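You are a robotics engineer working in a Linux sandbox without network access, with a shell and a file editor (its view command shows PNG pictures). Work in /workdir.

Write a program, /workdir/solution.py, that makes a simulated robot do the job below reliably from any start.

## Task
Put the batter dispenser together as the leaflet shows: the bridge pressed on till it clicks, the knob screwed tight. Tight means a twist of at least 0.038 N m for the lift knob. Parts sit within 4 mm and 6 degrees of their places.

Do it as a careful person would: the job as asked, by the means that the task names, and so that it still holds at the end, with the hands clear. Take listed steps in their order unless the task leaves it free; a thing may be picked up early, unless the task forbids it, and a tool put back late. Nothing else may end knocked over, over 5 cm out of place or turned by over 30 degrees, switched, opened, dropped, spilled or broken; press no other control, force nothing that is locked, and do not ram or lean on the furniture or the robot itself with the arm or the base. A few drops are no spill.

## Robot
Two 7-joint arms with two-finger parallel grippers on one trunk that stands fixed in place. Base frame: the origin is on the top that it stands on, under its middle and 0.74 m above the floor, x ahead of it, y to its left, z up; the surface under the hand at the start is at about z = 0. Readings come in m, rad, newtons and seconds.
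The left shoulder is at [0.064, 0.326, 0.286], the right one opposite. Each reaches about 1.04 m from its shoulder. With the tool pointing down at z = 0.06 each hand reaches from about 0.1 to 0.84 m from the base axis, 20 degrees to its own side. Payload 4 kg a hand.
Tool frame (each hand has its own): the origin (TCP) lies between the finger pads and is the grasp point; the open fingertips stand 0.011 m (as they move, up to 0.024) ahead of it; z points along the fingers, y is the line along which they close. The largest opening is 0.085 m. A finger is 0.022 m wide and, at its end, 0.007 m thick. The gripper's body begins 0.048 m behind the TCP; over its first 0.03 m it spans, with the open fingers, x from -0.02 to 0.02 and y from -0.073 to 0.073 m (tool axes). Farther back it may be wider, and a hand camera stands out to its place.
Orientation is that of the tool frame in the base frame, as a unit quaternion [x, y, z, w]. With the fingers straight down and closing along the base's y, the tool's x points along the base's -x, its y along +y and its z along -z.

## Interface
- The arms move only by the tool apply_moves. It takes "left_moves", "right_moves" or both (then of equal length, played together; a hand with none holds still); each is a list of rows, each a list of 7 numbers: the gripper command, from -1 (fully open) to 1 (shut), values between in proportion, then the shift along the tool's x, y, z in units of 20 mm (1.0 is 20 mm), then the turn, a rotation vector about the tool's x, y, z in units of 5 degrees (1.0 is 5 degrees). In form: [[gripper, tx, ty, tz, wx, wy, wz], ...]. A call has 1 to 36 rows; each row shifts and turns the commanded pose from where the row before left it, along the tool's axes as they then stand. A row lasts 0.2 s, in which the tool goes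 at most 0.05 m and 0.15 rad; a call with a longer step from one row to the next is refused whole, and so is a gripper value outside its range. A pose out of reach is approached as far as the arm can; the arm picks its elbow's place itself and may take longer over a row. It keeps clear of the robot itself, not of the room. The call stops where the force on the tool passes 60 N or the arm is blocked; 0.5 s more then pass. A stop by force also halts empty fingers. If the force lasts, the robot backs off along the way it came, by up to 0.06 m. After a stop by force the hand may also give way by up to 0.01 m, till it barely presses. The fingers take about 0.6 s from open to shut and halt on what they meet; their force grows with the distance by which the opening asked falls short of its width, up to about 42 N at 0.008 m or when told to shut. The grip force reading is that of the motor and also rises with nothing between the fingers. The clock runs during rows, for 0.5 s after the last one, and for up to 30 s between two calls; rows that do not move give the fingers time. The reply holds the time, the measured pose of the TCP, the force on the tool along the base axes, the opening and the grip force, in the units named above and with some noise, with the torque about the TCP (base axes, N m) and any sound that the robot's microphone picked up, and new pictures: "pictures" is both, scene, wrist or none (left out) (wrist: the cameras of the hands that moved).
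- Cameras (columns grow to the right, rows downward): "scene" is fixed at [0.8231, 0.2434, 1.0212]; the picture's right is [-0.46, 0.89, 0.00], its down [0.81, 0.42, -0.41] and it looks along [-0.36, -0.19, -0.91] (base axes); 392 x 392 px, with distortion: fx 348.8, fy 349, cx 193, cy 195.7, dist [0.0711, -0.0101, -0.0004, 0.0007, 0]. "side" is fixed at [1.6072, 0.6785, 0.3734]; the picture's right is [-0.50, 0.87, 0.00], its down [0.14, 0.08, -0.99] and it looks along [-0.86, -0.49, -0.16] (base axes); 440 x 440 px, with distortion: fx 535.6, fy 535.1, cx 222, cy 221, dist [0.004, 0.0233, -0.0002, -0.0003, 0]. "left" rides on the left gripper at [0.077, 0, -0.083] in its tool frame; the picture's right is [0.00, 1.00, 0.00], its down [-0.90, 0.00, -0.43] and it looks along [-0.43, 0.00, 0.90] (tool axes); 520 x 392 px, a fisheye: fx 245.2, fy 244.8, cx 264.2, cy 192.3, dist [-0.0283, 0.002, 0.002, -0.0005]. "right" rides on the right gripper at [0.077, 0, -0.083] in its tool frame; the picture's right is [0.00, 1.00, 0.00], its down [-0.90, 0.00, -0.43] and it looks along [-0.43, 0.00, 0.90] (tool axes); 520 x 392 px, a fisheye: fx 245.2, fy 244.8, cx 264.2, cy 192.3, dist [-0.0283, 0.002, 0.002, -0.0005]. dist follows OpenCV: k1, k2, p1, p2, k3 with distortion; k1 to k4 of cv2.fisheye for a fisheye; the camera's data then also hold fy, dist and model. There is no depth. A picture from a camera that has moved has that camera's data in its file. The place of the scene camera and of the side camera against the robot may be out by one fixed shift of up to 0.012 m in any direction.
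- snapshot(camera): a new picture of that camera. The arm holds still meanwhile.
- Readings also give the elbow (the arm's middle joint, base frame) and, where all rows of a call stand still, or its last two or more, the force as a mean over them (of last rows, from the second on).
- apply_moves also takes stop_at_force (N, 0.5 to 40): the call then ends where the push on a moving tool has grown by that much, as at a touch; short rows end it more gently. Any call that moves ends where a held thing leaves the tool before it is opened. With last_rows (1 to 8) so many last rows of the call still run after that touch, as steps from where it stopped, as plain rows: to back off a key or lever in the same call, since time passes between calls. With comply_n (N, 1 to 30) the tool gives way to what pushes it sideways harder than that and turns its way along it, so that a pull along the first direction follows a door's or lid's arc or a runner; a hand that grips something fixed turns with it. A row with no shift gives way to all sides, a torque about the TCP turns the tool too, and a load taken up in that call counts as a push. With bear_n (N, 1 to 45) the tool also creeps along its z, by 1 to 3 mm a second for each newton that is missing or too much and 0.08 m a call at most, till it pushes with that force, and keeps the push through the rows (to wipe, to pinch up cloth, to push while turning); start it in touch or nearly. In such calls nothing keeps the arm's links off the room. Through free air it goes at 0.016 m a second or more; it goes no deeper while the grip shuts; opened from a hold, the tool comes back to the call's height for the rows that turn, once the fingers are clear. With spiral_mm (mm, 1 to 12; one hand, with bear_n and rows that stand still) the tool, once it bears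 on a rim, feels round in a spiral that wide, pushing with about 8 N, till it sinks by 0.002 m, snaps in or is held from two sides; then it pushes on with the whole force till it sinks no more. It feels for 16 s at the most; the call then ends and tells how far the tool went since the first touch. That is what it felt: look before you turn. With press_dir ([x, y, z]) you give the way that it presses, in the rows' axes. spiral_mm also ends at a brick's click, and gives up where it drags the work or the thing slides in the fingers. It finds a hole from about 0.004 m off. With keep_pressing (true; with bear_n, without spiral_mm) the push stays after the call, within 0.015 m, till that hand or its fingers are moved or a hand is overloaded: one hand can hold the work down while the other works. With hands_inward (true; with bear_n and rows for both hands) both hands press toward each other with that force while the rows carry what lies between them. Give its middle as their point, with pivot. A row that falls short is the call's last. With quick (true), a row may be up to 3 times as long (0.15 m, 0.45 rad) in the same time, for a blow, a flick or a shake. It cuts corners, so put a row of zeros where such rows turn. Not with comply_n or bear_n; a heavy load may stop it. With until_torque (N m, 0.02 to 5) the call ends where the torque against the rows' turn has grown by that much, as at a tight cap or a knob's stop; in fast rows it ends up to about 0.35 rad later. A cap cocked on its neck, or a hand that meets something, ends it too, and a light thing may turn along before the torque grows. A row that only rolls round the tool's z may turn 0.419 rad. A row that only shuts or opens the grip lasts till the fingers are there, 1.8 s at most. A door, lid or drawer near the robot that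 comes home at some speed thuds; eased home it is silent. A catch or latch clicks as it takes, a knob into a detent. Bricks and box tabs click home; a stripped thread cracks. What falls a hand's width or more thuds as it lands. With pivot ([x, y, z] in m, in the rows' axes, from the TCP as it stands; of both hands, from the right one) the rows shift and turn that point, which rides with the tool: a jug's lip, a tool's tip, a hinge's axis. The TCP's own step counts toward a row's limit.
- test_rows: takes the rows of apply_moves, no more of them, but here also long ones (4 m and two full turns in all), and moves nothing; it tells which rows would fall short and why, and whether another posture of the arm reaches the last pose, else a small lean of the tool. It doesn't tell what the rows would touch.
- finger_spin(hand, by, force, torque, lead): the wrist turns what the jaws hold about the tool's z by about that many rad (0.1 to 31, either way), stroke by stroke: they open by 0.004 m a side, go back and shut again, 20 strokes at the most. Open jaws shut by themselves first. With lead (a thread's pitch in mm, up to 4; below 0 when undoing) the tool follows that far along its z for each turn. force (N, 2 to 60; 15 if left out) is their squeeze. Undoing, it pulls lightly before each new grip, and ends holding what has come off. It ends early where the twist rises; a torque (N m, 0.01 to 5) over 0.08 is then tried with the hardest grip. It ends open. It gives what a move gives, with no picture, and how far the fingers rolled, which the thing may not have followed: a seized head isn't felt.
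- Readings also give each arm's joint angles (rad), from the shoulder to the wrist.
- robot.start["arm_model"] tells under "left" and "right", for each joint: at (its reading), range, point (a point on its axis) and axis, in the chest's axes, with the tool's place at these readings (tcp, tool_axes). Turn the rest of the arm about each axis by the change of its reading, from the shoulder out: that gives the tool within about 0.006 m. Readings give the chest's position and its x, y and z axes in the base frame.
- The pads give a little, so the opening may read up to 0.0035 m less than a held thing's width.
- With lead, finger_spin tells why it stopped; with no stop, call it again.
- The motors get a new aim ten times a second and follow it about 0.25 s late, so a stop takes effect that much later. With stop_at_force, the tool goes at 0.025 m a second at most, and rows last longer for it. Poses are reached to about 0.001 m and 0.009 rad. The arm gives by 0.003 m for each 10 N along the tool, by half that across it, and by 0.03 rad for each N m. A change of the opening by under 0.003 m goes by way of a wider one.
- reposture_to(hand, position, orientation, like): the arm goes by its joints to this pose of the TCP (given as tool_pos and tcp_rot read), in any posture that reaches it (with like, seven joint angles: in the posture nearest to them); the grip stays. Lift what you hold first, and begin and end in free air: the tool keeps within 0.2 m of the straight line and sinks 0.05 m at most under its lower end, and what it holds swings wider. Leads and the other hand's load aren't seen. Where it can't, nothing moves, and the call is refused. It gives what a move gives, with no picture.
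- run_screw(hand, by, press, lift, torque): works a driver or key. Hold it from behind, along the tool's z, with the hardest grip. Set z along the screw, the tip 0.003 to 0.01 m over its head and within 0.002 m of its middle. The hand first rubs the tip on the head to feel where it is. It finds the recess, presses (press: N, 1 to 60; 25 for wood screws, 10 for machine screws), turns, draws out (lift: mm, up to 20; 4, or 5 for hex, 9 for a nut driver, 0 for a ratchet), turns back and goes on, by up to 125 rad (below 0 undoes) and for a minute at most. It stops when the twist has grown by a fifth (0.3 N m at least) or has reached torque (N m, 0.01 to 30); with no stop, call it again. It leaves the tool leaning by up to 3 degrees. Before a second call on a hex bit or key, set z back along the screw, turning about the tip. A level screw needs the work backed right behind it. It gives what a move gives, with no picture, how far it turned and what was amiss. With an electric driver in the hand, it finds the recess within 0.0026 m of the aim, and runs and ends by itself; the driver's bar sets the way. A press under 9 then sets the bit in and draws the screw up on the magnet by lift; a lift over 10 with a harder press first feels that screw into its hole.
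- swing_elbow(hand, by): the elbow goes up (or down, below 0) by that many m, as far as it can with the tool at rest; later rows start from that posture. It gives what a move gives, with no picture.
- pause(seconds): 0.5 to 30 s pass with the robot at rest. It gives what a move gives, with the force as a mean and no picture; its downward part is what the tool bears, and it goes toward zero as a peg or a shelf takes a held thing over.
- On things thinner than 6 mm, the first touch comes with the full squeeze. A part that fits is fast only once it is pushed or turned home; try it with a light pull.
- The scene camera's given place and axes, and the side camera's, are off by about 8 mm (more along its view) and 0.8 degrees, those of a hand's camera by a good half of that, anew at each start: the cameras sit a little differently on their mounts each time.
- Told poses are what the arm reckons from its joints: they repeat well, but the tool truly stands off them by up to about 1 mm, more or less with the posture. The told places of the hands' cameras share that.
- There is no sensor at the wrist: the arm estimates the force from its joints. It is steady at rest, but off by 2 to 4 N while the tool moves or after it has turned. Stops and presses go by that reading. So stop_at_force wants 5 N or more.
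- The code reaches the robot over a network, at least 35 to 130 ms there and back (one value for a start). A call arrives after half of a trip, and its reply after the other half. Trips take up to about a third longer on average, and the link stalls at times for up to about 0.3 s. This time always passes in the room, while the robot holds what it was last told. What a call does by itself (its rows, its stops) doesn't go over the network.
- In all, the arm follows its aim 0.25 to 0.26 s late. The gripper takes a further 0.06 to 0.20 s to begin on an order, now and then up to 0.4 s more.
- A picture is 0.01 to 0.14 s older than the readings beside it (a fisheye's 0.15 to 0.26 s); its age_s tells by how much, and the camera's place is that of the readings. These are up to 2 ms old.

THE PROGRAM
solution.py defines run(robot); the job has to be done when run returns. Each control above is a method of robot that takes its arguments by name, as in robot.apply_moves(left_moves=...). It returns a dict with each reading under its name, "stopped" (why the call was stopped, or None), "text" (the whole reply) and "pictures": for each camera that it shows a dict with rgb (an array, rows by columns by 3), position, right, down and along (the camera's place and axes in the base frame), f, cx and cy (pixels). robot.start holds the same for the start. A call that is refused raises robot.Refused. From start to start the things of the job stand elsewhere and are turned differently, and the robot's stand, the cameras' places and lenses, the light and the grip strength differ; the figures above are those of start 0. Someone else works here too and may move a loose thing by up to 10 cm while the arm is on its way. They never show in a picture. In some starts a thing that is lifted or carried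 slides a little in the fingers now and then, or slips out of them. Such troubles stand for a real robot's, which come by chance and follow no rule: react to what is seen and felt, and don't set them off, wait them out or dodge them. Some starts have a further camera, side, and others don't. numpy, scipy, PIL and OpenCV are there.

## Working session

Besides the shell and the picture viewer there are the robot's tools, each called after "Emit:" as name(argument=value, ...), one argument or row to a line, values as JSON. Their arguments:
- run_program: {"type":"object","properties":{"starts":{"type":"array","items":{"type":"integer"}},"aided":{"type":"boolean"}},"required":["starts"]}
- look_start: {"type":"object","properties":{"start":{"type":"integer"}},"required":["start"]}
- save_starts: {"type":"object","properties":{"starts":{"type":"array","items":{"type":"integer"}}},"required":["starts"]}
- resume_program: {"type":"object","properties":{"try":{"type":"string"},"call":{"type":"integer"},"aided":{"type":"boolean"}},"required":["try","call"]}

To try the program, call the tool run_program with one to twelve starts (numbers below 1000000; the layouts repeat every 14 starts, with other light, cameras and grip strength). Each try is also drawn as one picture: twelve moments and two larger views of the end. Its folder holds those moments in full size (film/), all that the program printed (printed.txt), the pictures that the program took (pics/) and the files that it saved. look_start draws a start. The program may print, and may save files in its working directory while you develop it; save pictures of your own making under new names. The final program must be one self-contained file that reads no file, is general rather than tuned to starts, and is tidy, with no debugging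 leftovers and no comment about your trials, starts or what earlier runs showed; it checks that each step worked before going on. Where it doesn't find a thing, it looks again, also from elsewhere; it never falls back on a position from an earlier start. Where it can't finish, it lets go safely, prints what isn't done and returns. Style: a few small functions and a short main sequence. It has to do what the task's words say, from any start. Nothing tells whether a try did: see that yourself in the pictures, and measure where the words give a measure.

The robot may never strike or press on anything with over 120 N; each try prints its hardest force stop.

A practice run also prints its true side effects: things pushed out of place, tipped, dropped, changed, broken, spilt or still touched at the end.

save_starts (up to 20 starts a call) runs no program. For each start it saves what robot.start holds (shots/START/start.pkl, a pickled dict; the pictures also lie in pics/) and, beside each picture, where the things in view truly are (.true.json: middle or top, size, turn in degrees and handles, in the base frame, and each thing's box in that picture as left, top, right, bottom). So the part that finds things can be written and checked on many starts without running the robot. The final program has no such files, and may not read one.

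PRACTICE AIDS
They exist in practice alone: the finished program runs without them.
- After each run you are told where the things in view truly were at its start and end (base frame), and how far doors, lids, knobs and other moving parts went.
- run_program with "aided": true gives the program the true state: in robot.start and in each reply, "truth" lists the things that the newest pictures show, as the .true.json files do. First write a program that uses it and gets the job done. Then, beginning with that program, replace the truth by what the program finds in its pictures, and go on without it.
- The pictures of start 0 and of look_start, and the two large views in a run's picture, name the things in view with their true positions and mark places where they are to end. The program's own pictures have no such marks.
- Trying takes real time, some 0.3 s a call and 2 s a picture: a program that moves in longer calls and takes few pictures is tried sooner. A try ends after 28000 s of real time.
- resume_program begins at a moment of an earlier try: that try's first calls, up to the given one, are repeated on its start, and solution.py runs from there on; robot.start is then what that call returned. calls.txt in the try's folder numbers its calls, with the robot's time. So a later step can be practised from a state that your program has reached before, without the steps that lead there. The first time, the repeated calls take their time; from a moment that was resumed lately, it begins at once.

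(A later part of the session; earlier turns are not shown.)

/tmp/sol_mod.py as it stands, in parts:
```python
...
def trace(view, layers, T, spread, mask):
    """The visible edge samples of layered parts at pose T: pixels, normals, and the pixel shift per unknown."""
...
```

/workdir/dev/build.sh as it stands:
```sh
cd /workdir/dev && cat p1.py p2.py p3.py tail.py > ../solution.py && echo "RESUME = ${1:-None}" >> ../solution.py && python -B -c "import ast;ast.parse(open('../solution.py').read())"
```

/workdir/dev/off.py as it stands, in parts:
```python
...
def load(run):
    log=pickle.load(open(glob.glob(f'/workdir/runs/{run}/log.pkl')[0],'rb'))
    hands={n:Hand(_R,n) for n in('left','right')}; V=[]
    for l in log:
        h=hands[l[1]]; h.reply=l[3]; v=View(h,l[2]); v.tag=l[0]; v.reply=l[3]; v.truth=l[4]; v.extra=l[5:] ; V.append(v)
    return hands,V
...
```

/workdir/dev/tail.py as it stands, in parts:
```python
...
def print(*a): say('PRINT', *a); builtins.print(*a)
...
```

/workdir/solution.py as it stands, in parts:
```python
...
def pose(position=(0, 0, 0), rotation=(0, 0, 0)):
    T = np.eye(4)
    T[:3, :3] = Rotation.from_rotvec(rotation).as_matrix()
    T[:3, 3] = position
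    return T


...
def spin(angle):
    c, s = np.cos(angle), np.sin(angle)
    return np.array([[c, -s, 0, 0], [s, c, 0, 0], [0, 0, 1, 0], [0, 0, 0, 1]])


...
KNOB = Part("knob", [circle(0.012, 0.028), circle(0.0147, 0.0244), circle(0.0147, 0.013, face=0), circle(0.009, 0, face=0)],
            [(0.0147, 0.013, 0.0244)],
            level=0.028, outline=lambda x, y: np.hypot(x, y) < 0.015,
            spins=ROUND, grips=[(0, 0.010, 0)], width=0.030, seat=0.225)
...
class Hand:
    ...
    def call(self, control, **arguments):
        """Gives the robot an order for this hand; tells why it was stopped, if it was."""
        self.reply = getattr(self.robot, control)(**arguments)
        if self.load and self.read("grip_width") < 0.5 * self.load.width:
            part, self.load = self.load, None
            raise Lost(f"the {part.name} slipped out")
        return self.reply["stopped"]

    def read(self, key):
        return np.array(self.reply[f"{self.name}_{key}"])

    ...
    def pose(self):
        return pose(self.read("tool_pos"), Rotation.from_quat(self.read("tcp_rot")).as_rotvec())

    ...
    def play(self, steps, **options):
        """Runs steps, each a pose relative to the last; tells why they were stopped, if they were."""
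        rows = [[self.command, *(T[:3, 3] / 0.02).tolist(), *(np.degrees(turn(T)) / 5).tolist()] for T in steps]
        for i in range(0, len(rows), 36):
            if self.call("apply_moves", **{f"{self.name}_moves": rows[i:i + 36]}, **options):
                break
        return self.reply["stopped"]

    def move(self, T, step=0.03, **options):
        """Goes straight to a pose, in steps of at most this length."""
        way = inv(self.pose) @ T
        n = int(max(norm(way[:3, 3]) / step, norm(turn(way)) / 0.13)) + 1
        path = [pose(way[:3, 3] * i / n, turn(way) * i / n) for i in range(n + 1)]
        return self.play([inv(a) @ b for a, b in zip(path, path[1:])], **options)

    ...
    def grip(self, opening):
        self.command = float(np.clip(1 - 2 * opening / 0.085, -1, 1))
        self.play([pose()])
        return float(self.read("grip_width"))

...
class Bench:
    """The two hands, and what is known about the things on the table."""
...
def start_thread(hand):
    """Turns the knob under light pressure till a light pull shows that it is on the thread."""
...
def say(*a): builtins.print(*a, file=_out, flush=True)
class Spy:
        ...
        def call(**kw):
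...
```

View /workdir/runs/022_start2/film.png

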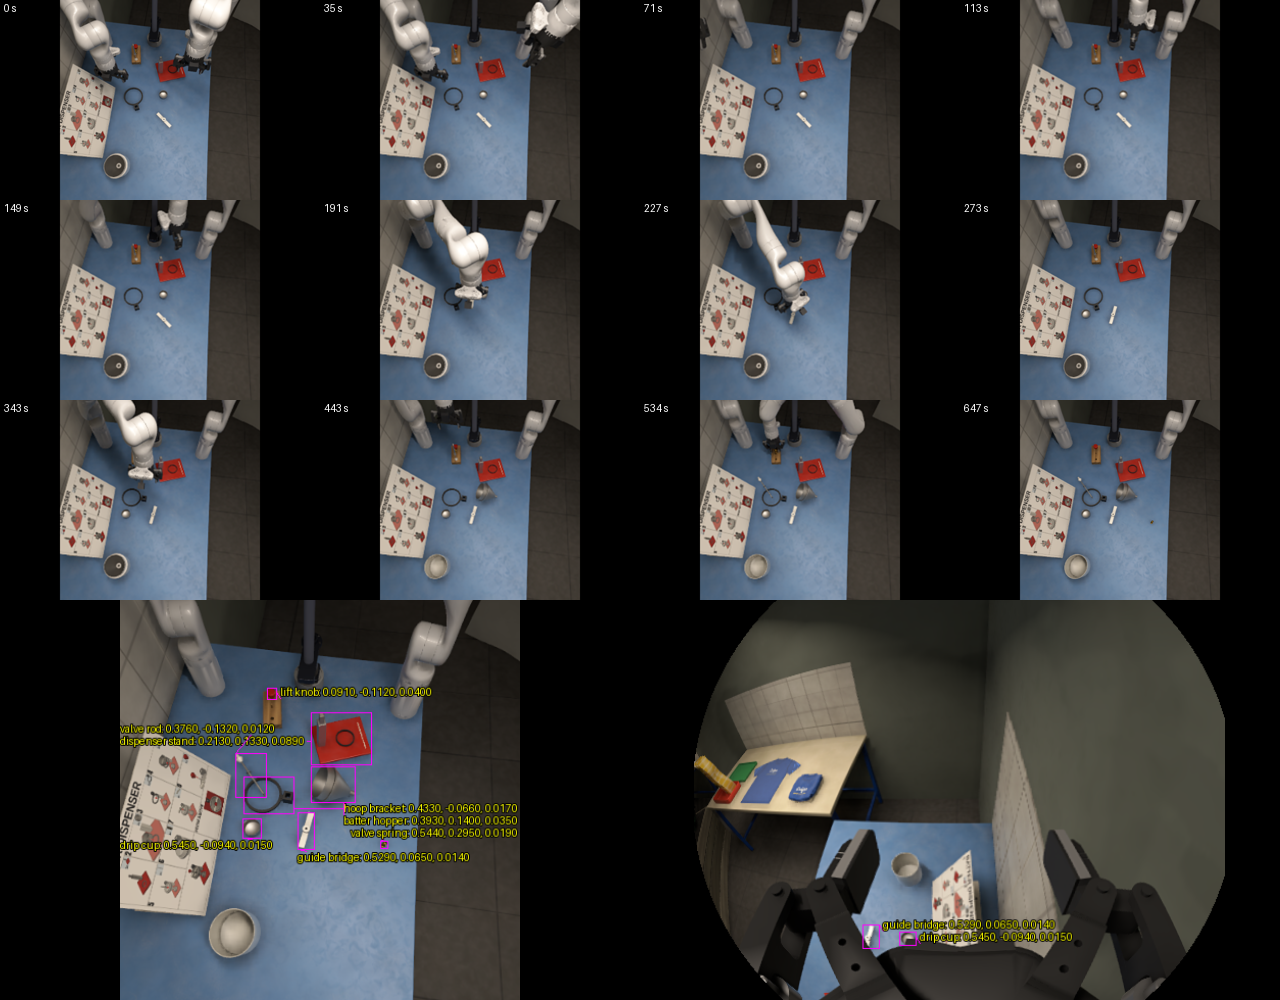

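```bash
cd /workdir/dev; python - <<'E'
import pickle,glob,numpy as np
for f in sorted(glob.glob('/workdir/runs/*/states.pkl')):
    st=pickle.load(open(f,'rb'))
    if 'cup' in st: print(f,[round(float(h[3]),3) if len(h)>3 else None for h in st['cup']['hands']])
tr=pickle.load(open('/workdir/runs/022_start2/trace.pkl','rb'))
for n,k,kw,r in tr:
    if k=='reposture_to': print(n,kw['hand'][0],np.round(kw['position'],2),np.round(kw['like'],2),np.round(r[kw['hand']+'_joint angles'],2),np.round(r[kw['hand']+'_elbow'],3))
E
```

```text
/workdir/runs/017_start2/states.pkl [0.345, 0.355]
/workdir/runs/018_start15/states.pkl [0.645, 0.435]
/workdir/runs/018_start23/states.pkl [0.555, 0.545]
/workdir/runs/018_start27/states.pkl [0.345, 0.355]
/workdir/runs/021_start27/states.pkl [0.345, 0.355]
57 r [0.52 0.1  0.32] [ 0.75  1.05 -0.    0.7  -0.    1.39  0.13] [ 0.74  0.85 -0.04  0.51  0.03  1.78  0.12] [ 0.297 -0.12   0.563]
73 r [0.53 0.07 0.34] [ 0.71  0.85 -0.    0.54  0.    1.75 -0.71] [ 0.7   0.84  0.    0.46  0.    1.84 -0.71] [ 0.302 -0.131  0.567]
77 r [ 0.44 -0.3   0.88] [ 0.32 -0.08  0.    0.5   0.29  1.54 -0.13] [ 0.3  -0.08 -0.    0.5   0.29  1.53 -0.12] [ 0.029 -0.345  0.705]
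79 r [0.53 0.06 0.32] [ 0.7   0.81 -0.    0.97 -0.    1.36 -1.5 ] [ 0.7   0.8   0.02  0.61 -0.01  1.73 -1.49] [ 0.294 -0.138  0.579]
84 r [0.53 0.06 0.32] [ 0.7   0.81 -0.    0.97 -0.    1.36  0.1 ] [ 0.69  0.81 -0.02  0.59  0.01  1.74  0.09] [ 0.298 -0.14   0.576]
90 r [0.4  0.11 0.32] [ 0.92  0.73 -0.    1.37 -0.    1.05 -0.92] [ 0.92  0.6   0.01  0.98  0.    1.56 -0.92] [ 0.208 -0.144  0.633]
106 r [ 0.59 -0.02  0.34] [ 0.53  0.85 -0.    0.54  0.    1.75 -0.53] [ 0.53  0.83  0.03  0.48 -0.02  1.83 -0.52] [ 0.33  -0.177  0.57 ]
110 r [ 0.44 -0.3   0.88] [ 0.32 -0.08  0.    0.5   0.29  1.54 -0.13] [ 0.36 -0.08  0.04  0.49  0.3   1.55 -0.12] [ 0.033 -0.346  0.705]
112 r [ 0.55 -0.09  0.32] [ 0.45  0.63 -0.    1.32  0.    1.19 -1.25] [ 0.46  0.56  0.02  1.05 -0.01  1.53 -1.24] [ 0.263 -0.236  0.642]
117 r [ 0.55 -0.09  0.32] [ 0.45  0.63 -0.    1.32  0.    1.19  0.35] [ 0.44  0.56 -0.03  1.04  0.02  1.53  0.33] [ 0.267 -0.24   0.641]
123 r [ 0.5  -0.04  0.32] [ 0.58  0.67 -0.    1.48 -0.    0.99 -1.72] [ 0.6   0.52  0.04  1.12 -0.02  1.5  -1.71] [ 0.236 -0.216  0.651]
139 r [0.44 0.02 0.34] [ 0.74  0.51 -0.    1.16 -0.    1.48 -0.74] [ 0.73  0.5  -0.02  1.07  0.    1.57 -0.75] [ 0.215 -0.198  0.654]
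143 r [ 0.44 -0.3   0.88] [ 0.32 -0.08  0.    0.5   0.29  1.54 -0.13] [ 0.31 -0.07  0.    0.49  0.29  1.55 -0.12] [ 0.033 -0.344  0.706]
145 r [ 0.43 -0.07  0.32] [ 0.62  0.45 -0.    1.63 -0.    1.06 -1.42] [ 0.62  0.35  0.02  1.38 -0.01  1.4  -1.41] [ 0.182 -0.249  0.68 ]
150 r [ 0.43 -0.07  0.32] [ 0.62  0.45 -0.    1.63 -0.    1.06  0.18] [ 0.58  0.36 -0.04  1.37  0.02  1.41  0.17] [ 0.186 -0.253  0.68 ]
156 r [ 0.76 -0.06  0.32] [ 0.33  0.78 -0.    1.1  -0.14  0.75  0.27] [ 0.3   0.73 -0.07  0.88 -0.06  1.02  0.2 ] [ 0.33  -0.253  0.599]
172 r [0.39 0.21 0.44] [ 1.26  0.76 -0.    0.54  0.5   1.66 -1.17] [ 1.26  0.7   0.02  0.55  0.48  1.7  -1.13] [ 0.147 -0.072  0.607]
176 r [ 0.44 -0.3   0.88] [ 0.32 -0.08  0.    0.5   0.29  1.54 -0.13] [ 0.31 -0.08  0.01  0.49  0.28  1.54 -0.12] [ 0.031 -0.345  0.705]
178 r [0.39 0.14 0.32] [ 0.95  0.67 -0.    0.98  0.    1.49 -1.75] [ 0.95  0.67 -0.01  0.85  0.01  1.62 -1.76] [ 0.217 -0.12   0.615]
183 r [0.39 0.14 0.32] [ 0.95  0.67 -0.    0.98  0.    1.49 -0.15] [ 0.95  0.68 -0.01  0.85  0.    1.62 -0.16] [ 0.217 -0.12   0.614]
189 r [ 0.17 -0.1   0.32] [ 1.12 -0.06  0.    2.07 -0.    1.13  2.2 ] [ 1.21 -0.12  0.09  1.93  0.01  1.33  2.19] [ 0.048 -0.378  0.704]
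205 r [ 0.3  -0.2   0.46] [ 0.5  -0.09  0.    1.54 -0.    1.69  0.29] [ 0.63 -0.09  0.12  1.44  0.01  1.79  0.28] [ 0.034 -0.355  0.705]
209 r [ 0.44 -0.3   0.88] [ 0.32 -0.08  0.    0.5   0.29  1.54 -0.13] [ 0.32 -0.08  0.01  0.5   0.29  1.53 -0.13] [ 0.03  -0.346  0.705]
211 r [ 0.38 -0.13  0.32] [ 0.56  0.28 -0.    1.9   0.    0.96 -1.36] [ 0.54  0.16 -0.02  1.64  0.    1.34 -1.36] [ 0.12  -0.301  0.701]
216 r [ 0.38 -0.13  0.32] [ 0.56  0.28 -0.    1.9   0.    0.96  0.24] [ 0.51  0.16 -0.06  1.64  0.01  1.34  0.23] [ 0.122 -0.302  0.701]
221 r [ 0.44 -0.3   0.88] [ 0.32 -0.08  0.    0.5   0.29  1.54 -0.13] [ 0.4  -0.08  0.06  0.5   0.33  1.54 -0.14] [ 0.031 -0.348  0.705]
223 l [ 0.13 -0.11  0.32] [1.4  0.46 0.   1.73 0.   0.95 1.56] [ 1.36  0.32 -0.06  1.43  0.02  1.4   1.54] [0.094 0.201 0.685]
239 l [0.55 0.3  0.36] [ 0.06  0.44  0.    1.23  0.    1.47 -0.06] [ 0.08  0.43  0.03  1.14 -0.01  1.57 -0.05] [0.237 0.322 0.668]
243 l [0.44 0.3  0.88] [ 0.32 -0.08 -0.    0.5   0.29  1.54 -0.13] [ 0.26 -0.07 -0.03  0.48  0.26  1.55 -0.11] [0.034 0.343 0.706]
245 l [0.54 0.3  0.32] [ 0.07  0.51  0.    1.53 -0.    1.1   0.73] [ 0.06  0.42 -0.01  1.28  0.01  1.44  0.73] [0.233 0.325 0.67 ]
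250 l [0.54 0.3  0.32] [ 0.07  0.51  0.    1.53 -0.    1.1  -0.87] [ 0.09  0.42  0.03  1.27 -0.02  1.44 -0.86] [0.233 0.32  0.669]
255 l [0.38 0.22 0.5 ] [ 0.33  0.1   0.    1.13 -0.    1.91 -2.43] [ 0.38  0.1   0.06  1.13 -0.    1.91 -2.42] [0.101 0.32  0.705]
258 l [0.38 0.22 0.5 ] [ 0.33  0.1   0.    1.13 -0.    1.91 -0.33] [ 0.25  0.1  -0.09  1.13  0.01  1.91 -0.34] [0.103 0.324 0.704]
261 l [0.45 0.3  0.5 ] [ 0.02 -0.29 -0.07  1.71  0.05  1.03 -0.11] [ 0.04 -0.28 -0.05  1.7   0.05  1.03 -0.1 ] [-0.058  0.34   0.69 ]
264 l [0.41 0.26 0.5 ] [-0.05  0.13  0.    1.15 -0.31  1.88  1.55] [ 0.01  0.13  0.07  1.15 -0.32  1.88  1.57] [0.113 0.335 0.703]
267 l [0.44 0.3  0.88] [ 0.32 -0.08 -0.    0.5   0.29  1.54 -0.13] [ 0.2  -0.08 -0.07  0.5   0.25  1.53 -0.12] [0.029 0.342 0.705]
268 r [ 0.38 -0.22  0.5 ] [ 0.33  0.1  -0.    1.13 -0.    1.91 -2.43] [ 0.38  0.1   0.06  1.13 -0.01  1.92 -2.42] [ 0.102 -0.319  0.704]
271 r [ 0.38 -0.22  0.5 ] [ 0.33  0.1  -0.    1.13 -0.    1.91 -0.33] [ 0.25  0.1  -0.09  1.13  0.01  1.91 -0.34] [ 0.102 -0.325  0.704]
274 r [ 0.45 -0.3   0.5 ] [ 0.14 -0.29  0.    1.71  0.1   1.03 -0.16] [ 0.15 -0.28  0.01  1.7   0.1   1.03 -0.16] [-0.055 -0.353  0.69 ]
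277 r [ 0.41 -0.26  0.5 ] [-0.05  0.13 -0.    1.15 -0.31  1.88  1.55] [-0.07  0.13 -0.02  1.14 -0.31  1.88  1.55] [ 0.114 -0.339  0.703]
280 r [ 0.44 -0.3   0.88] [ 0.32 -0.08  0.    0.5   0.29  1.54 -0.13] [ 0.27 -0.08 -0.02  0.5   0.27  1.53 -0.12] [ 0.03  -0.344  0.705]
```

```bash
cd /workdir/dev; cat > exp5.py <<'E'

def resume(robot, *a):
    bench = Bench(robot); h, o = bench.hands; h.command = o.command = 1.0; h.load = KNOB
    def st(tag):
        k, r = TRUE['knob'], TRUE['rod']
        say(tag, 'knob-rod', (k['yaw'] - r['yaw']) % 360, 'rod', r['yaw'], 'z', k['foot_top_z'], r['foot_top_z'], 'M', h.read('wrist_torque')[2], o.read('wrist_torque')[2], 'F', h.read('force'), o.read('force'), 'tcp z', h.pose[2, 3].round(4), 'q7', h.read('joint angles')[6])
    start_thread(h); h.load = None; st('started')
    for tq in (0.02, 0.02, 0.02, 0.02, 0.02, 0.02):
        h.call('finger_spin', hand='left', by=20, force=15, torque=tq, lead=1.0); st('spin %.3f' % tq)
        if 'twist' in h.reply['text']: break
    for tq in (0.03, 0.04, 0.055):
        h.call('finger_spin', hand='left', by=2, force=15, torque=tq, lead=1.0); st('spin %.3f' % tq)
    h.grip(0.045)
    q7 = h.read('joint angles')[6]; h.move(h.pose @ spin(-2.6 - q7)); st('back')
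    h.grip(0)
    for f in (0, 10, 20, 30):
        if f: h.play([pose()] * 8, bear_n=f); st('bear %d' % f)
        for _ in range(2):
            h.play([spin(0.04)] * 12, until_torque=0.06, **(dict(bear_n=f) if f else {})); st('roll %d' % f)
    h.play([pose()] * 8, bear_n=2); h.grip(0.045); st('open')
RESUME = (1,)
E
sh build.sh; cat exp5.py >> ../solution.py
```

```text
(no output)
```

Emit:
resume_program(
  try="018_start15",
  call=363,
  aided=true,
)

```text
start 15: the program ran to its end; ended at 1072 s after 25 calls; force stops 0; side effects: bd rod is still touched; picture: runs/023_start15/film.png
truly, at the start (base frame, m): dispenser stand middle [0.263, 0.077, 0.089], turned -84.0 degrees; drip cup middle [0.401, 0.022, 0.015], turned 10.0 degrees; hoop bracket middle [0.222, 0.264, 0.017], turned -72.0 degrees; batter hopper middle [0.255, 0.456, 0.069], turned -105.0 degrees; valve rod middle [0.268, -0.212, 0.096], turned -114.0 degrees; valve spring middle [0.251, -0.25, 0.045], turned -114.0 degrees; guide bridge middle [0.117, 0.02, 0.014], turned -61.0 degrees; lift knob middle [0.234, -0.289, 0.04], turned -114.0 degrees; leaflet middle [0.587, 0.073, 0.133], turned -88.0 degrees; parts block middle [0.251, -0.25, 0.023], turned -114.0 degrees; draining pot middle [0.255, 0.456, 0.052], turned -105.0 degrees
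truly, at the end (base frame, m): dispenser stand middle [0.263, 0.077, 0.089], turned -84.0 degrees; hoop bracket middle [0.265, 0.078, 0.156], turned -83.0 degrees; batter hopper middle [0.249, 0.074, 0.113], turned -104.0 degrees; valve rod middle [0.247, 0.075, 0.145], turned 136.0 degrees; valve spring middle [0.247, 0.094, 0.099], turned -160.0 degrees; guide bridge middle [0.246, 0.075, 0.177], turned 91.0 degrees; lift knob middle [0.244, 0.077, 0.239], turned -34.0 degrees; leaflet middle [0.587, 0.073, 0.133], turned -88.0 degrees; parts block middle [0.25, -0.249, 0.023], turned -114.0 degrees; draining pot middle [0.255, 0.456, 0.052], turned -105.0 degrees
```

```bash
cd /workdir/dev; ./dv 023_start15 260
```

```text
rolled knob #1 819s l [0.2481 0.075  0.2628] F [-1.4  1.9  5. ] M -0.010 w 0.03 23.6 true [0.247, 0.075, 0.244] [0.23, 0.258] 163.0 1
pulled knob #2 822s l [0.2474 0.0755 0.2658] F [ 1.6  0.  -7.2] M -0.180 w 0.03 23.7 true [0.246, 0.075, 0.247] [0.233, 0.261] 163.0 1
started knob-rod 254.0 rod -91.0 z [0.23, 0.258] [0.057, 0.233] M -0.25 -0.02 F [0.4 1.4 2.1] [0.8 2.4 0.6] tcp z 0.2629 q7 2.442
   #4 889s finger_spin pulled knob fingers rolled: 12.915 | strokes: 6
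spin 0.020 knob-rod 239.0 rod -97.0 z [0.228, 0.256] [0.057, 0.233] M -0.03 -0.02 F [ 1.2  1.6 -3.1] [0.8 2.4 0.6] tcp z 0.2608 q7 2.768
   #5 950s finger_spin pulled knob fingers rolled: 12.566 | strokes: 5
spin 0.020 knob-rod 246.0 rod -105.0 z [0.226, 0.254] [0.057, 0.233] M 0.04 -0.02 F [-0.1  2.  -2.7] [0.8 2.4 0.6] tcp z 0.2591 q7 2.773
   #6 995s finger_spin pulled knob fingers rolled: 6.842 | strokes: 4 | stopped: the twist at the wrist rose to the torque asked for
spin 0.020 knob-rod 196.0 rod -104.0 z [0.225, 0.254] [0.057, 0.233] M 0.06 -0.02 F [-1.2  0.9 -2.7] [0.8 2.4 0.6] tcp z 0.2582 q7 2.08
   #7 1006s finger_spin pulled knob fingers rolled: 0.0 | strokes: 2 | stopped: the twist at the wrist rose to the torque asked for
spin 0.030 knob-rod 194.0 rod -104.0 z [0.225, 0.253] [0.057, 0.233] M -0.02 -0.02 F [-0.3  1.  -3.1] [0.8 2.4 0.6] tcp z 0.2583 q7 2.091
   #8 1018s finger_spin pulled knob fingers rolled: 0.035 | strokes: 2 | stopped: the twist at the wrist rose to the torque asked for
spin 0.040 knob-rod 192.0 rod -107.0 z [0.225, 0.253] [0.057, 0.233] M 0.15 -0.02 F [ 1.2  1.2 -3.7] [0.8 2.4 0.6] tcp z 0.2583 q7 2.136
   #9 1051s finger_spin pulled knob fingers rolled: 2.007 | strokes: 4
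spin 0.055 knob-rod 189.0 rod 136.0 z [0.225, 0.253] [0.057, 0.233] M -0.08 -0.02 F [ 0.1  0.8 -3. ] [0.8 2.4 0.6] tcp z 0.2591 q7 2.787
   #11 1054s apply_moves pulled knob left hand out of reach, approached as far as the arm can: row 7 (row 7: joint 6, 7 at its end (1 is at the shoulder); short by 0.001 m and 0.14 rad)
back knob-rod 189.0 rod 136.0 z [0.225, 0.253] [0.057, 0.233] M 0.15 -0.02 F [ 1.8  1.4 -2.5] [0.8 2.4 0.6] tcp z 0.2585 q7 3.06
   #13 1056s apply_moves pulled knob stopped in row 4 (left hand): the torque grew by the amount asked; the commanded pose is now the measured one
roll 0 knob-rod 189.0 rod 136.0 z [0.225, 0.253] [0.057, 0.233] M -0.05 -0.02 F [1.1 0.  0. ] [0.8 2.4 0.6] tcp z 0.2589 q7 3.061
   #14 1058s apply_moves pulled knob stopped in row 3 (left hand): the torque grew by the amount asked; the commanded pose is now the measured one
roll 0 knob-rod 189.0 rod 136.0 z [0.225, 0.253] [0.057, 0.233] M -0.01 -0.02 F [1.9 0.1 0.4] [0.8 2.4 0.6] tcp z 0.2588 q7 3.065
bear 10 knob-rod 189.0 rod 136.0 z [0.224, 0.253] [0.056, 0.233] M -0.13 -0.02 F [1.7 1.3 9.8] [0.8 2.4 0.6] tcp z 0.2584 q7 3.065
   #16 1060s apply_moves pulled knob left hand out of reach, approached as far as the arm can: row 1 (row 1: joint 6, 7 at its end (1 is at the shoulder); short by 0.0 m and 0.017 rad)
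roll 10 knob-rod 189.0 rod 136.0 z [0.224, 0.253] [0.056, 0.233] M -0.1 -0.02 F [ 3.7  1.1 10. ] [0.8 2.4 0.6] tcp z 0.2583 q7 3.067
   #17 1061s apply_moves pulled knob left hand out of reach, approached as far as the arm can: row 1 (row 1: joint 6, 7 at its end (1 is at the shoulder); short by 0.0 m and 0.035 rad)
roll 10 knob-rod 188.0 rod 136.0 z [0.224, 0.253] [0.056, 0.233] M -0.15 -0.02 F [ 4.2  0.6 11.7] [0.8 2.4 0.6] tcp z 0.2582 q7 3.068
bear 20 knob-rod 189.0 rod 135.0 z [0.223, 0.253] [0.056, 0.233] M -0.33 -0.02 F [ 3.7  1.  19.3] [0.8 2.4 0.6] tcp z 0.2578 q7 3.074
   #19 1064s apply_moves pulled knob left hand out of reach, approached as far as the arm can: row 1 (row 1: joint 6, 7 at its end (1 is at the shoulder); short by 0.0 m and 0.035 rad)
roll 20 knob-rod 189.0 rod 135.0 z [0.223, 0.253] [0.056, 0.232] M -0.21 -0.02 F [ 6.1 -1.3 20.9] [0.8 2.4 0.6] tcp z 0.2576 q7 3.065
   #20 1065s apply_moves pulled knob left hand out of reach, approached as far as the arm can: row 1 (row 1: joint 6, 7 at its end (1 is at the shoulder); short by 0.0 m and 0.035 rad)
roll 20 knob-rod 188.0 rod 135.0 z [0.223, 0.253] [0.055, 0.232] M -0.25 -0.02 F [ 6.9 -2.  20.9] [0.8 2.4 0.6] tcp z 0.2575 q7 3.072
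   #21 1067s apply_moves pulled knob heard: pop
bear 30 knob-rod 190.0 rod 136.0 z [0.223, 0.253] [0.055, 0.232] M -0.06 -0.02 F [ 5.2  0.6 26.3] [0.8 2.4 0.6] tcp z 0.2522 q7 3.067
   #22 1068s apply_moves pulled knob left hand out of reach, approached as far as the arm can: row 1 (row 1: joint 6, 7 at its end (1 is at the shoulder); short by 0.0 m and 0.017 rad)
roll 30 knob-rod 190.0 rod 136.0 z [0.223, 0.253] [0.055, 0.233] M 0.02 -0.02 F [ 5.9  0.3 26.6] [0.8 2.4 0.6] tcp z 0.2512 q7 3.072
   #23 1069s apply_moves pulled knob left hand out of reach, approached as far as the arm can: row 1 (row 1: joint 6, 7 at its end (1 is at the shoulder); short by 0.0 m and 0.035 rad)
roll 30 knob-rod 190.0 rod 136.0 z [0.223, 0.253] [0.055, 0.233] M -0.24 -0.02 F [ 6.6 -0.8 26.1] [0.8 2.4 0.6] tcp z 0.2502 q7 3.061
   #24 1070s apply_moves pulled knob left hand out of reach, approached as far as the arm can: row 1 (row 1: joint 6, 7 at its end (1 is at the shoulder); short by 0.0 m and 0.0 rad)
open knob-rod 190.0 rod 136.0 z [0.225, 0.254] [0.057, 0.233] M -0.07 -0.02 F [-1.  -0.1  0. ] [0.8 2.4 0.6] tcp z 0.2518 q7 3.074
END #25 1072s cpu 419
```

```bash
cd /workdir/dev; python - <<'E'
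import pickle
tr=pickle.load(open('/workdir/runs/023_start15/trace.pkl','rb'))
for n,k,kw,r in tr:
    t={x['name'].split()[-1]:x for x in r.get('truth') or []}
    print(n,k,[(a,t[a]['yaw'],t[a]['centre'],t[a].get('tilt')) for a in ('bridge','hopper','bracket') if a in t])
print(tr[6][3]['text']); print(tr[6][3]['truth'][0])
E
./dv 018_start15 200 | grep -e hopper | tail -8
```

```text
1 apply_moves [('bridge', 94.0, [0.247, 0.075, 0.177], 1), ('hopper', -102.0, [0.248, 0.076, 0.113], 1), ('bracket', -84.0, [0.265, 0.078, 0.156], 1)]
2 apply_moves [('bridge', 94.0, [0.246, 0.076, 0.178], 1), ('hopper', -102.0, [0.247, 0.076, 0.113], 1), ('bracket', -84.0, [0.265, 0.078, 0.156], 1)]
3 apply_moves [('bridge', 94.0, [0.247, 0.076, 0.177], 1), ('hopper', -102.0, [0.248, 0.076, 0.113], 1), ('bracket', -83.0, [0.265, 0.077, 0.156], 1)]
4 finger_spin [('bridge', 94.0, [0.246, 0.075, 0.178], 1), ('hopper', -101.0, [0.247, 0.076, 0.113], 1), ('bracket', -84.0, [0.265, 0.078, 0.156], 1)]
5 finger_spin [('bridge', 91.0, [0.246, 0.076, 0.178], 1), ('hopper', -105.0, [0.247, 0.076, 0.113], 1), ('bracket', -84.0, [0.265, 0.078, 0.156], 1)]
6 finger_spin [('bridge', 91.0, [0.247, 0.075, 0.178], 1), ('hopper', -105.0, [0.248, 0.075, 0.113], 1), ('bracket', -84.0, [0.265, 0.078, 0.156], 1)]
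7 finger_spin [('bridge', 91.0, [0.247, 0.075, 0.178], 1), ('hopper', -105.0, [0.248, 0.075, 0.113], 1), ('bracket', -84.0, [0.265, 0.078, 0.156], 1)]
8 finger_spin [('bridge', 91.0, [0.247, 0.075, 0.178], 1), ('hopper', -105.0, [0.248, 0.075, 0.113], 1), ('bracket', -84.0, [0.265, 0.078, 0.156], 1)]
9 finger_spin [('bridge', 91.0, [0.247, 0.074, 0.178], 1), ('hopper', -104.0, [0.248, 0.074, 0.113], 1), ('bracket', -84.0, [0.265, 0.078, 0.156], 1)]
10 apply_moves [('bridge', 91.0, [0.247, 0.074, 0.178], 1), ('hopper', -104.0, [0.248, 0.074, 0.113], 1), ('bracket', -84.0, [0.265, 0.078, 0.156], 1)]
11 apply_moves [('bridge', 91.0, [0.247, 0.074, 0.178], 1), ('hopper', -104.0, [0.248, 0.074, 0.113], 1), ('bracket', -84.0, [0.265, 0.078, 0.156], 1)]
12 apply_moves [('bridge', 91.0, [0.247, 0.074, 0.177], 1), ('hopper', -105.0, [0.248, 0.074, 0.113], 1), ('bracket', -84.0, [0.265, 0.078, 0.156], 1)]
13 apply_moves [('bridge', 91.0, [0.246, 0.075, 0.177], 1), ('hopper', -105.0, [0.247, 0.075, 0.113], 1), ('bracket', -84.0, [0.265, 0.078, 0.156], 1)]
14 apply_moves [('bridge', 91.0, [0.246, 0.075, 0.177], 1), ('hopper', -105.0, [0.247, 0.075, 0.113], 1), ('bracket', -84.0, [0.265, 0.078, 0.156], 1)]
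15 apply_moves [('bridge', 91.0, [0.246, 0.075, 0.177], 1), ('hopper', -105.0, [0.247, 0.075, 0.113], 1), ('bracket', -84.0, [0.265, 0.078, 0.156], 1)]
16 apply_moves [('bridge', 91.0, [0.246, 0.075, 0.177], 1), ('hopper', -105.0, [0.247, 0.075, 0.112], 1), ('bracket', -84.0, [0.265, 0.078, 0.156], 1)]
17 apply_moves [('bridge', 90.0, [0.246, 0.075, 0.177], 1), ('hopper', -105.0, [0.247, 0.075, 0.112], 1), ('bracket', -84.0, [0.265, 0.078, 0.156], 1)]
18 apply_moves [('bridge', 90.0, [0.246, 0.075, 0.177], 2), ('hopper', -105.0, [0.247, 0.075, 0.112], 2), ('bracket', -84.0, [0.265, 0.078, 0.156], 2)]
19 apply_moves [('bridge', 90.0, [0.246, 0.075, 0.177], 2), ('hopper', -105.0, [0.247, 0.075, 0.112], 2), ('bracket', -84.0, [0.265, 0.078, 0.156], 2)]
20 apply_moves [('bridge', 90.0, [0.246, 0.076, 0.177], 2), ('hopper', -105.0, [0.247, 0.075, 0.112], 2), ('bracket', -84.0, [0.265, 0.078, 0.155], 2)]
21 apply_moves [('bridge', 91.0, [0.245, 0.076, 0.176], 2), ('hopper', -105.0, [0.248, 0.075, 0.112], 2), ('bracket', -84.0, [0.265, 0.078, 0.155], 2)]
22 apply_moves [('bridge', 91.0, [0.244, 0.076, 0.176], 2), ('hopper', -105.0, [0.248, 0.075, 0.112], 2), ('bracket', -84.0, [0.265, 0.078, 0.155], 2)]
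23 apply_moves [('bridge', 91.0, [0.244, 0.076, 0.176], 2), ('hopper', -105.0, [0.248, 0.075, 0.112], 2), ('bracket', -84.0, [0.265, 0.078, 0.155], 2)]
24 apply_moves [('bridge', 91.0, [0.243, 0.076, 0.177], 2), ('hopper', -105.0, [0.247, 0.075, 0.112], 1), ('bracket', -84.0, [0.265, 0.078, 0.156], 1)]
25 apply_moves [('bridge', 91.0, [0.246, 0.075, 0.177], 1), ('hopper', -104.0, [0.249, 0.074, 0.113], 1), ('bracket', -83.0, [0.265, 0.078, 0.156], 1)]
t: 1006.1
left_tool_pos: [0.2477, 0.076, 0.2583]
left_tcp_rot: [0.226, 0.974, -0.001, 0.002]
left_force: [-0.3, 1.0, -3.1]
left_mean force: [-0.02, 0.98, -2.83]
left_wrist_torque: [0.11, -0.38, -0.02]
left_grip_width: 0.0445
left_grasp_force: 0.0
left_joint angles: [-0.188, 0.452, -1.531, 1.92, 0.485, 1.239, 2.091]
left_elbow: [0.233, 0.3748, 0.6672]
right_tool_pos: [0.2517, 0.0667, 0.2071]
right_tcp_rot: [-0.355, -0.611, -0.355, 0.611]
right_force: [0.2, 0.6, 0.3]
right_mean force: [0.2, 0.61, 0.24]
right_wrist_torque: [-0.09, 0.09, -0.02]
right_grip_width: 0.0055
right_grasp_force: 21.8
right_joint angles: [0.257, 0.988, -0.131, 2.096, 1.768, -1.475, -0.079]
right_elbow: [0.4009, -0.246, 0.5181]
chest position: [0.0, -0.0001, 0.2858]
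chest axes: [[1.0, 0.0, 0.0], [0.0, 1.0, 0.0], [0.0, 0.0, 1.0]]
fingers rolled: 0.0
strokes: 2
stopped: the twist at the wrist rose to the torque asked for
{'name': 'dispenser stand', 'centre': [0.263, 0.077, 0.089], 'size': [0.14, 0.17, 0.178], 'yaw': -84.0, 'tilt': 0, 'foot_top_z': [0.0, 0.178]}
gripped hopper #157 383s l [0.2975 0.4813 0.1349] F [-0.3 -0.4  0.1] w 0.0047 21.7 true [0.256, 0.457, 0.069] [0.009, 0.129] -105.0 0
in hand hopper #168 v35 0.86 err(-1.3 0.4 1.2) tilt 1.1/1 d [ 0.1 -0.9 -0.3] [ 0.6 -0.7 -0. ]
down hopper #171 417s l [0.288  0.1047 0.1796] F [0.1 1.4 1.8] w 0.0047 21.7 true [0.249, 0.075, 0.114] [0.053, 0.175] -98.0 1 off [-0.3 -1.6  0.9]
refine hopper #181 v37 0.87 err(0.8 0.8 0.9) tilt 0.7/1
refine hopper #207 v41 0.86 err(1.1 1.2 1.2) tilt 0.9/1
   #210 479s apply_moves refine hopper TOUCH 23
refine hopper #308 v55 0.87 err(-1.2 0.4 0.5) tilt 1.1/1
{'stand': ([0.263, 0.077, 0.089], [0.0, 0.178], -84.0, 0), 'cup': ([0.249, 0.076, 0.027], [0.012, 0.042], -43.0, 0), 'hoop': ([0.265, 0.078, 0.156], [0.138, 0.175], -84.0, 1), 'hopper': ([0.249, 0.076
```

```bash
cd /workdir/dev; tail -27 ../runs/023_start15/calls.txt | head -12; python - <<'E'
import pickle
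log=pickle.load(open('/workdir/runs/017_start2/log.pkl','rb'))
for l in log[-8:]: print(l[0], l[4]['bridge']['yaw'], l[4]['hopper']['yaw'], l[4]['stand']['yaw'], l[4]['rod']['yaw'], l[4]['knob']['yaw'])
E
cat > exp5.py <<'E'

def resume(robot, *a):
    bench = Bench(robot); h, o = bench.hands; h.command = 0.; o.command = 1.0
    def st(tag):
        k, r = TRUE['knob'], TRUE['rod']
        say(tag, 'knob-rod', (k['yaw'] - r['yaw']) % 360, 'rod', r['yaw'], 'bridge', TRUE['bridge']['yaw'], 'z', k['foot_top_z'], r['foot_top_z'], 'M', h.read('wrist_torque')[2], 'F', h.read('force'), 'tcp z', h.pose[2, 3].round(4), 'q7', h.read('joint angles')[6])
    h.grip(0.045)
    h.play([spin(-0.25)] * 16); st('back')
    h.grip(0)
    for f in (0, 5, 10, 14):
        if f: h.play([pose()] * 8, bear_n=f); st('bear %d' % f)
        for _ in range(2):
            h.play([spin(0.03)] * 10, **(dict(bear_n=f) if f else {})); st('roll %d' % f)
        h.play([spin(0.03)] * 10, until_torque=0.03, **(dict(bear_n=f) if f else {})); st('roll until %d' % f)
    h.play([pose()] * 8, bear_n=2); h.grip(0.045); st('open')
    h.call('finger_spin', hand='left', by=.3, force=15, torque=.05, lead=1.0); st('spin')
RESUME = (1,)
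E
sh build.sh; cat exp5.py >> ../solution.py
```

```text
362 810.1 s apply_moves
363 811.3 s apply_moves
364 819.3 s apply_moves
365 821.5 s apply_moves
366 824.0 s apply_moves
367 889.3 s finger_spin
368 949.6 s finger_spin
369 994.8 s finger_spin
370 1006.1 s finger_spin
371 1018.0 s finger_spin
372 1050.7 s finger_spin
373 1051.5 s apply_moves
felt bridge 20.0 -71.0 -159.0 -160.0 -170.0
plan knob 20.0 -71.0 -159.0 -160.0 -170.0
locate block 20.0 -71.0 -159.0 -160.0 -170.0
gripped knob 20.0 -71.0 -159.0 -160.0 71.0
gripped knob 20.0 -71.0 -159.0 -160.0 71.0
on tip knob 20.0 -71.0 -159.0 -160.0 71.0
spun knob 21.0 -71.0 -159.0 -167.0 65.0
spun knob 21.0 -71.0 -159.0 -167.0 65.0
```

Emit:
resume_program(
  try="023_start15",
  call=372,
  aided=true,
)

```text
start 15: the program ran to its end; ended at 1114 s after 21 calls; force stops 0; side effects: bd rod is still touched; picture: runs/024_start15/film.png
truly, at the start (base frame, m): dispenser stand middle [0.263, 0.077, 0.089], turned -84.0 degrees; drip cup middle [0.401, 0.022, 0.015], turned 10.0 degrees; hoop bracket middle [0.222, 0.264, 0.017], turned -72.0 degrees; batter hopper middle [0.255, 0.456, 0.069], turned -105.0 degrees; valve rod middle [0.268, -0.212, 0.096], turned -114.0 degrees; valve spring middle [0.251, -0.25, 0.045], turned -114.0 degrees; guide bridge middle [0.117, 0.02, 0.014], turned -61.0 degrees; lift knob middle [0.234, -0.289, 0.04], turned -114.0 degrees; leaflet middle [0.587, 0.073, 0.133], turned -88.0 degrees; parts block middle [0.251, -0.25, 0.023], turned -114.0 degrees; draining pot middle [0.255, 0.456, 0.052], turned -105.0 degrees
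truly, at the end (base frame, m): dispenser stand middle [0.263, 0.077, 0.089], turned -84.0 degrees; hoop bracket middle [0.265, 0.077, 0.156], turned -84.0 degrees; batter hopper middle [0.248, 0.074, 0.113], turned -104.0 degrees; valve rod middle [0.248, 0.074, 0.145], turned -28.0 degrees; valve spring middle [0.247, 0.094, 0.099], turned -161.0 degrees; guide bridge middle [0.247, 0.074, 0.177], turned 91.0 degrees; lift knob middle [0.247, 0.073, 0.239], turned 152.0 degrees; leaflet middle [0.587, 0.073, 0.133], turned -88.0 degrees; parts block middle [0.25, -0.249, 0.023], turned -114.0 degrees; draining pot middle [0.255, 0.456, 0.052], turned -105.0 degrees
```

```bash
cd /workdir/dev; ./dv 024_start15 260
```

```text
back knob-rod 189.0 rod 136.0 bridge 91.0 z [0.225, 0.253] [0.057, 0.233] M -0.03 F [-0.5  2.4  0.4] tcp z 0.2589 q7 -0.255
roll 0 knob-rod 189.0 rod 119.0 bridge 91.0 z [0.225, 0.253] [0.057, 0.233] M -0.03 F [ 1.4  0.6 -0.9] tcp z 0.259 q7 0.038
roll 0 knob-rod 189.0 rod 102.0 bridge 91.0 z [0.225, 0.253] [0.057, 0.233] M 0.09 F [-0.4  1.   0. ] tcp z 0.259 q7 0.333
roll until 0 knob-rod 188.0 rod 85.0 bridge 91.0 z [0.225, 0.253] [0.057, 0.233] M -0.14 F [ 0.7 -2.1 -0.7] tcp z 0.2591 q7 0.637
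bear 5 knob-rod 188.0 rod 85.0 bridge 91.0 z [0.225, 0.253] [0.057, 0.233] M -0.15 F [-0.3 -0.5  5.3] tcp z 0.2588 q7 0.632
roll 5 knob-rod 183.0 rod 73.0 bridge 91.0 z [0.225, 0.253] [0.057, 0.233] M 0.01 F [ 0.3 -0.8  5.3] tcp z 0.2587 q7 0.93
roll 5 knob-rod 180.0 rod 59.0 bridge 91.0 z [0.225, 0.253] [0.057, 0.233] M -0.02 F [ 1.  -2.1  2.5] tcp z 0.2587 q7 1.223
   #10 1073s apply_moves  stopped in row 3 (left hand): the torque grew by the amount asked; the commanded pose is now the measured one
roll until 5 knob-rod 181.0 rod 57.0 bridge 91.0 z [0.225, 0.253] [0.057, 0.233] M -0.07 F [ 1.4 -0.7  0. ] tcp z 0.2588 q7 1.253
bear 10 knob-rod 181.0 rod 57.0 bridge 91.0 z [0.224, 0.253] [0.056, 0.233] M -0.14 F [0.2 1.2 9.4] tcp z 0.2583 q7 1.248
roll 10 knob-rod 181.0 rod 40.0 bridge 91.0 z [0.224, 0.253] [0.056, 0.233] M -0.05 F [-0.5  1.   9.8] tcp z 0.2583 q7 1.543
roll 10 knob-rod 181.0 rod 23.0 bridge 91.0 z [0.224, 0.253] [0.056, 0.233] M -0.08 F [-1.6  1.2 10.2] tcp z 0.2582 q7 1.836
   #14 1083s apply_moves  stopped in row 9 (left hand): the torque grew by the amount asked; the commanded pose is now the measured one
roll until 10 knob-rod 181.0 rod 11.0 bridge 91.0 z [0.225, 0.253] [0.057, 0.233] M -0.08 F [ 1.4 -0.6 -0.6] tcp z 0.2585 q7 2.049
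bear 14 knob-rod 180.0 rod 12.0 bridge 91.0 z [0.224, 0.253] [0.056, 0.233] M -0.06 F [-2.   2.6 14.9] tcp z 0.2578 q7 2.039
roll 14 knob-rod 180.0 rod -5.0 bridge 91.0 z [0.224, 0.253] [0.056, 0.233] M -0.11 F [-2.5  0.9 14. ] tcp z 0.2578 q7 2.34
roll 14 knob-rod 180.0 rod -21.0 bridge 91.0 z [0.224, 0.253] [0.056, 0.233] M 0.01 F [ 0.6  1.2 13.5] tcp z 0.2576 q7 2.62
   #18 1092s apply_moves  stopped in row 4 (left hand): the torque grew by the amount asked; the commanded pose is now the measured one
roll until 14 knob-rod 180.0 rod -25.0 bridge 91.0 z [0.224, 0.253] [0.057, 0.233] M 0.03 F [ 2.3  0.6 -0.9] tcp z 0.2579 q7 2.695
open knob-rod 180.0 rod -25.0 bridge 91.0 z [0.224, 0.253] [0.057, 0.233] M -0.04 F [ 1.6  0.1 -2.8] tcp z 0.2578 q7 2.695
   #21 1114s finger_spin  fingers rolled: 0.035 | strokes: 2 | stopped: the twist at the wrist rose to the torque asked for
spin knob-rod 180.0 rod -28.0 bridge 91.0 z [0.225, 0.253] [0.057, 0.233] M -0.26 F [ 2.  -0.1 -0.9] tcp z 0.2579 q7 1.681
END #21 1114s cpu 347
```

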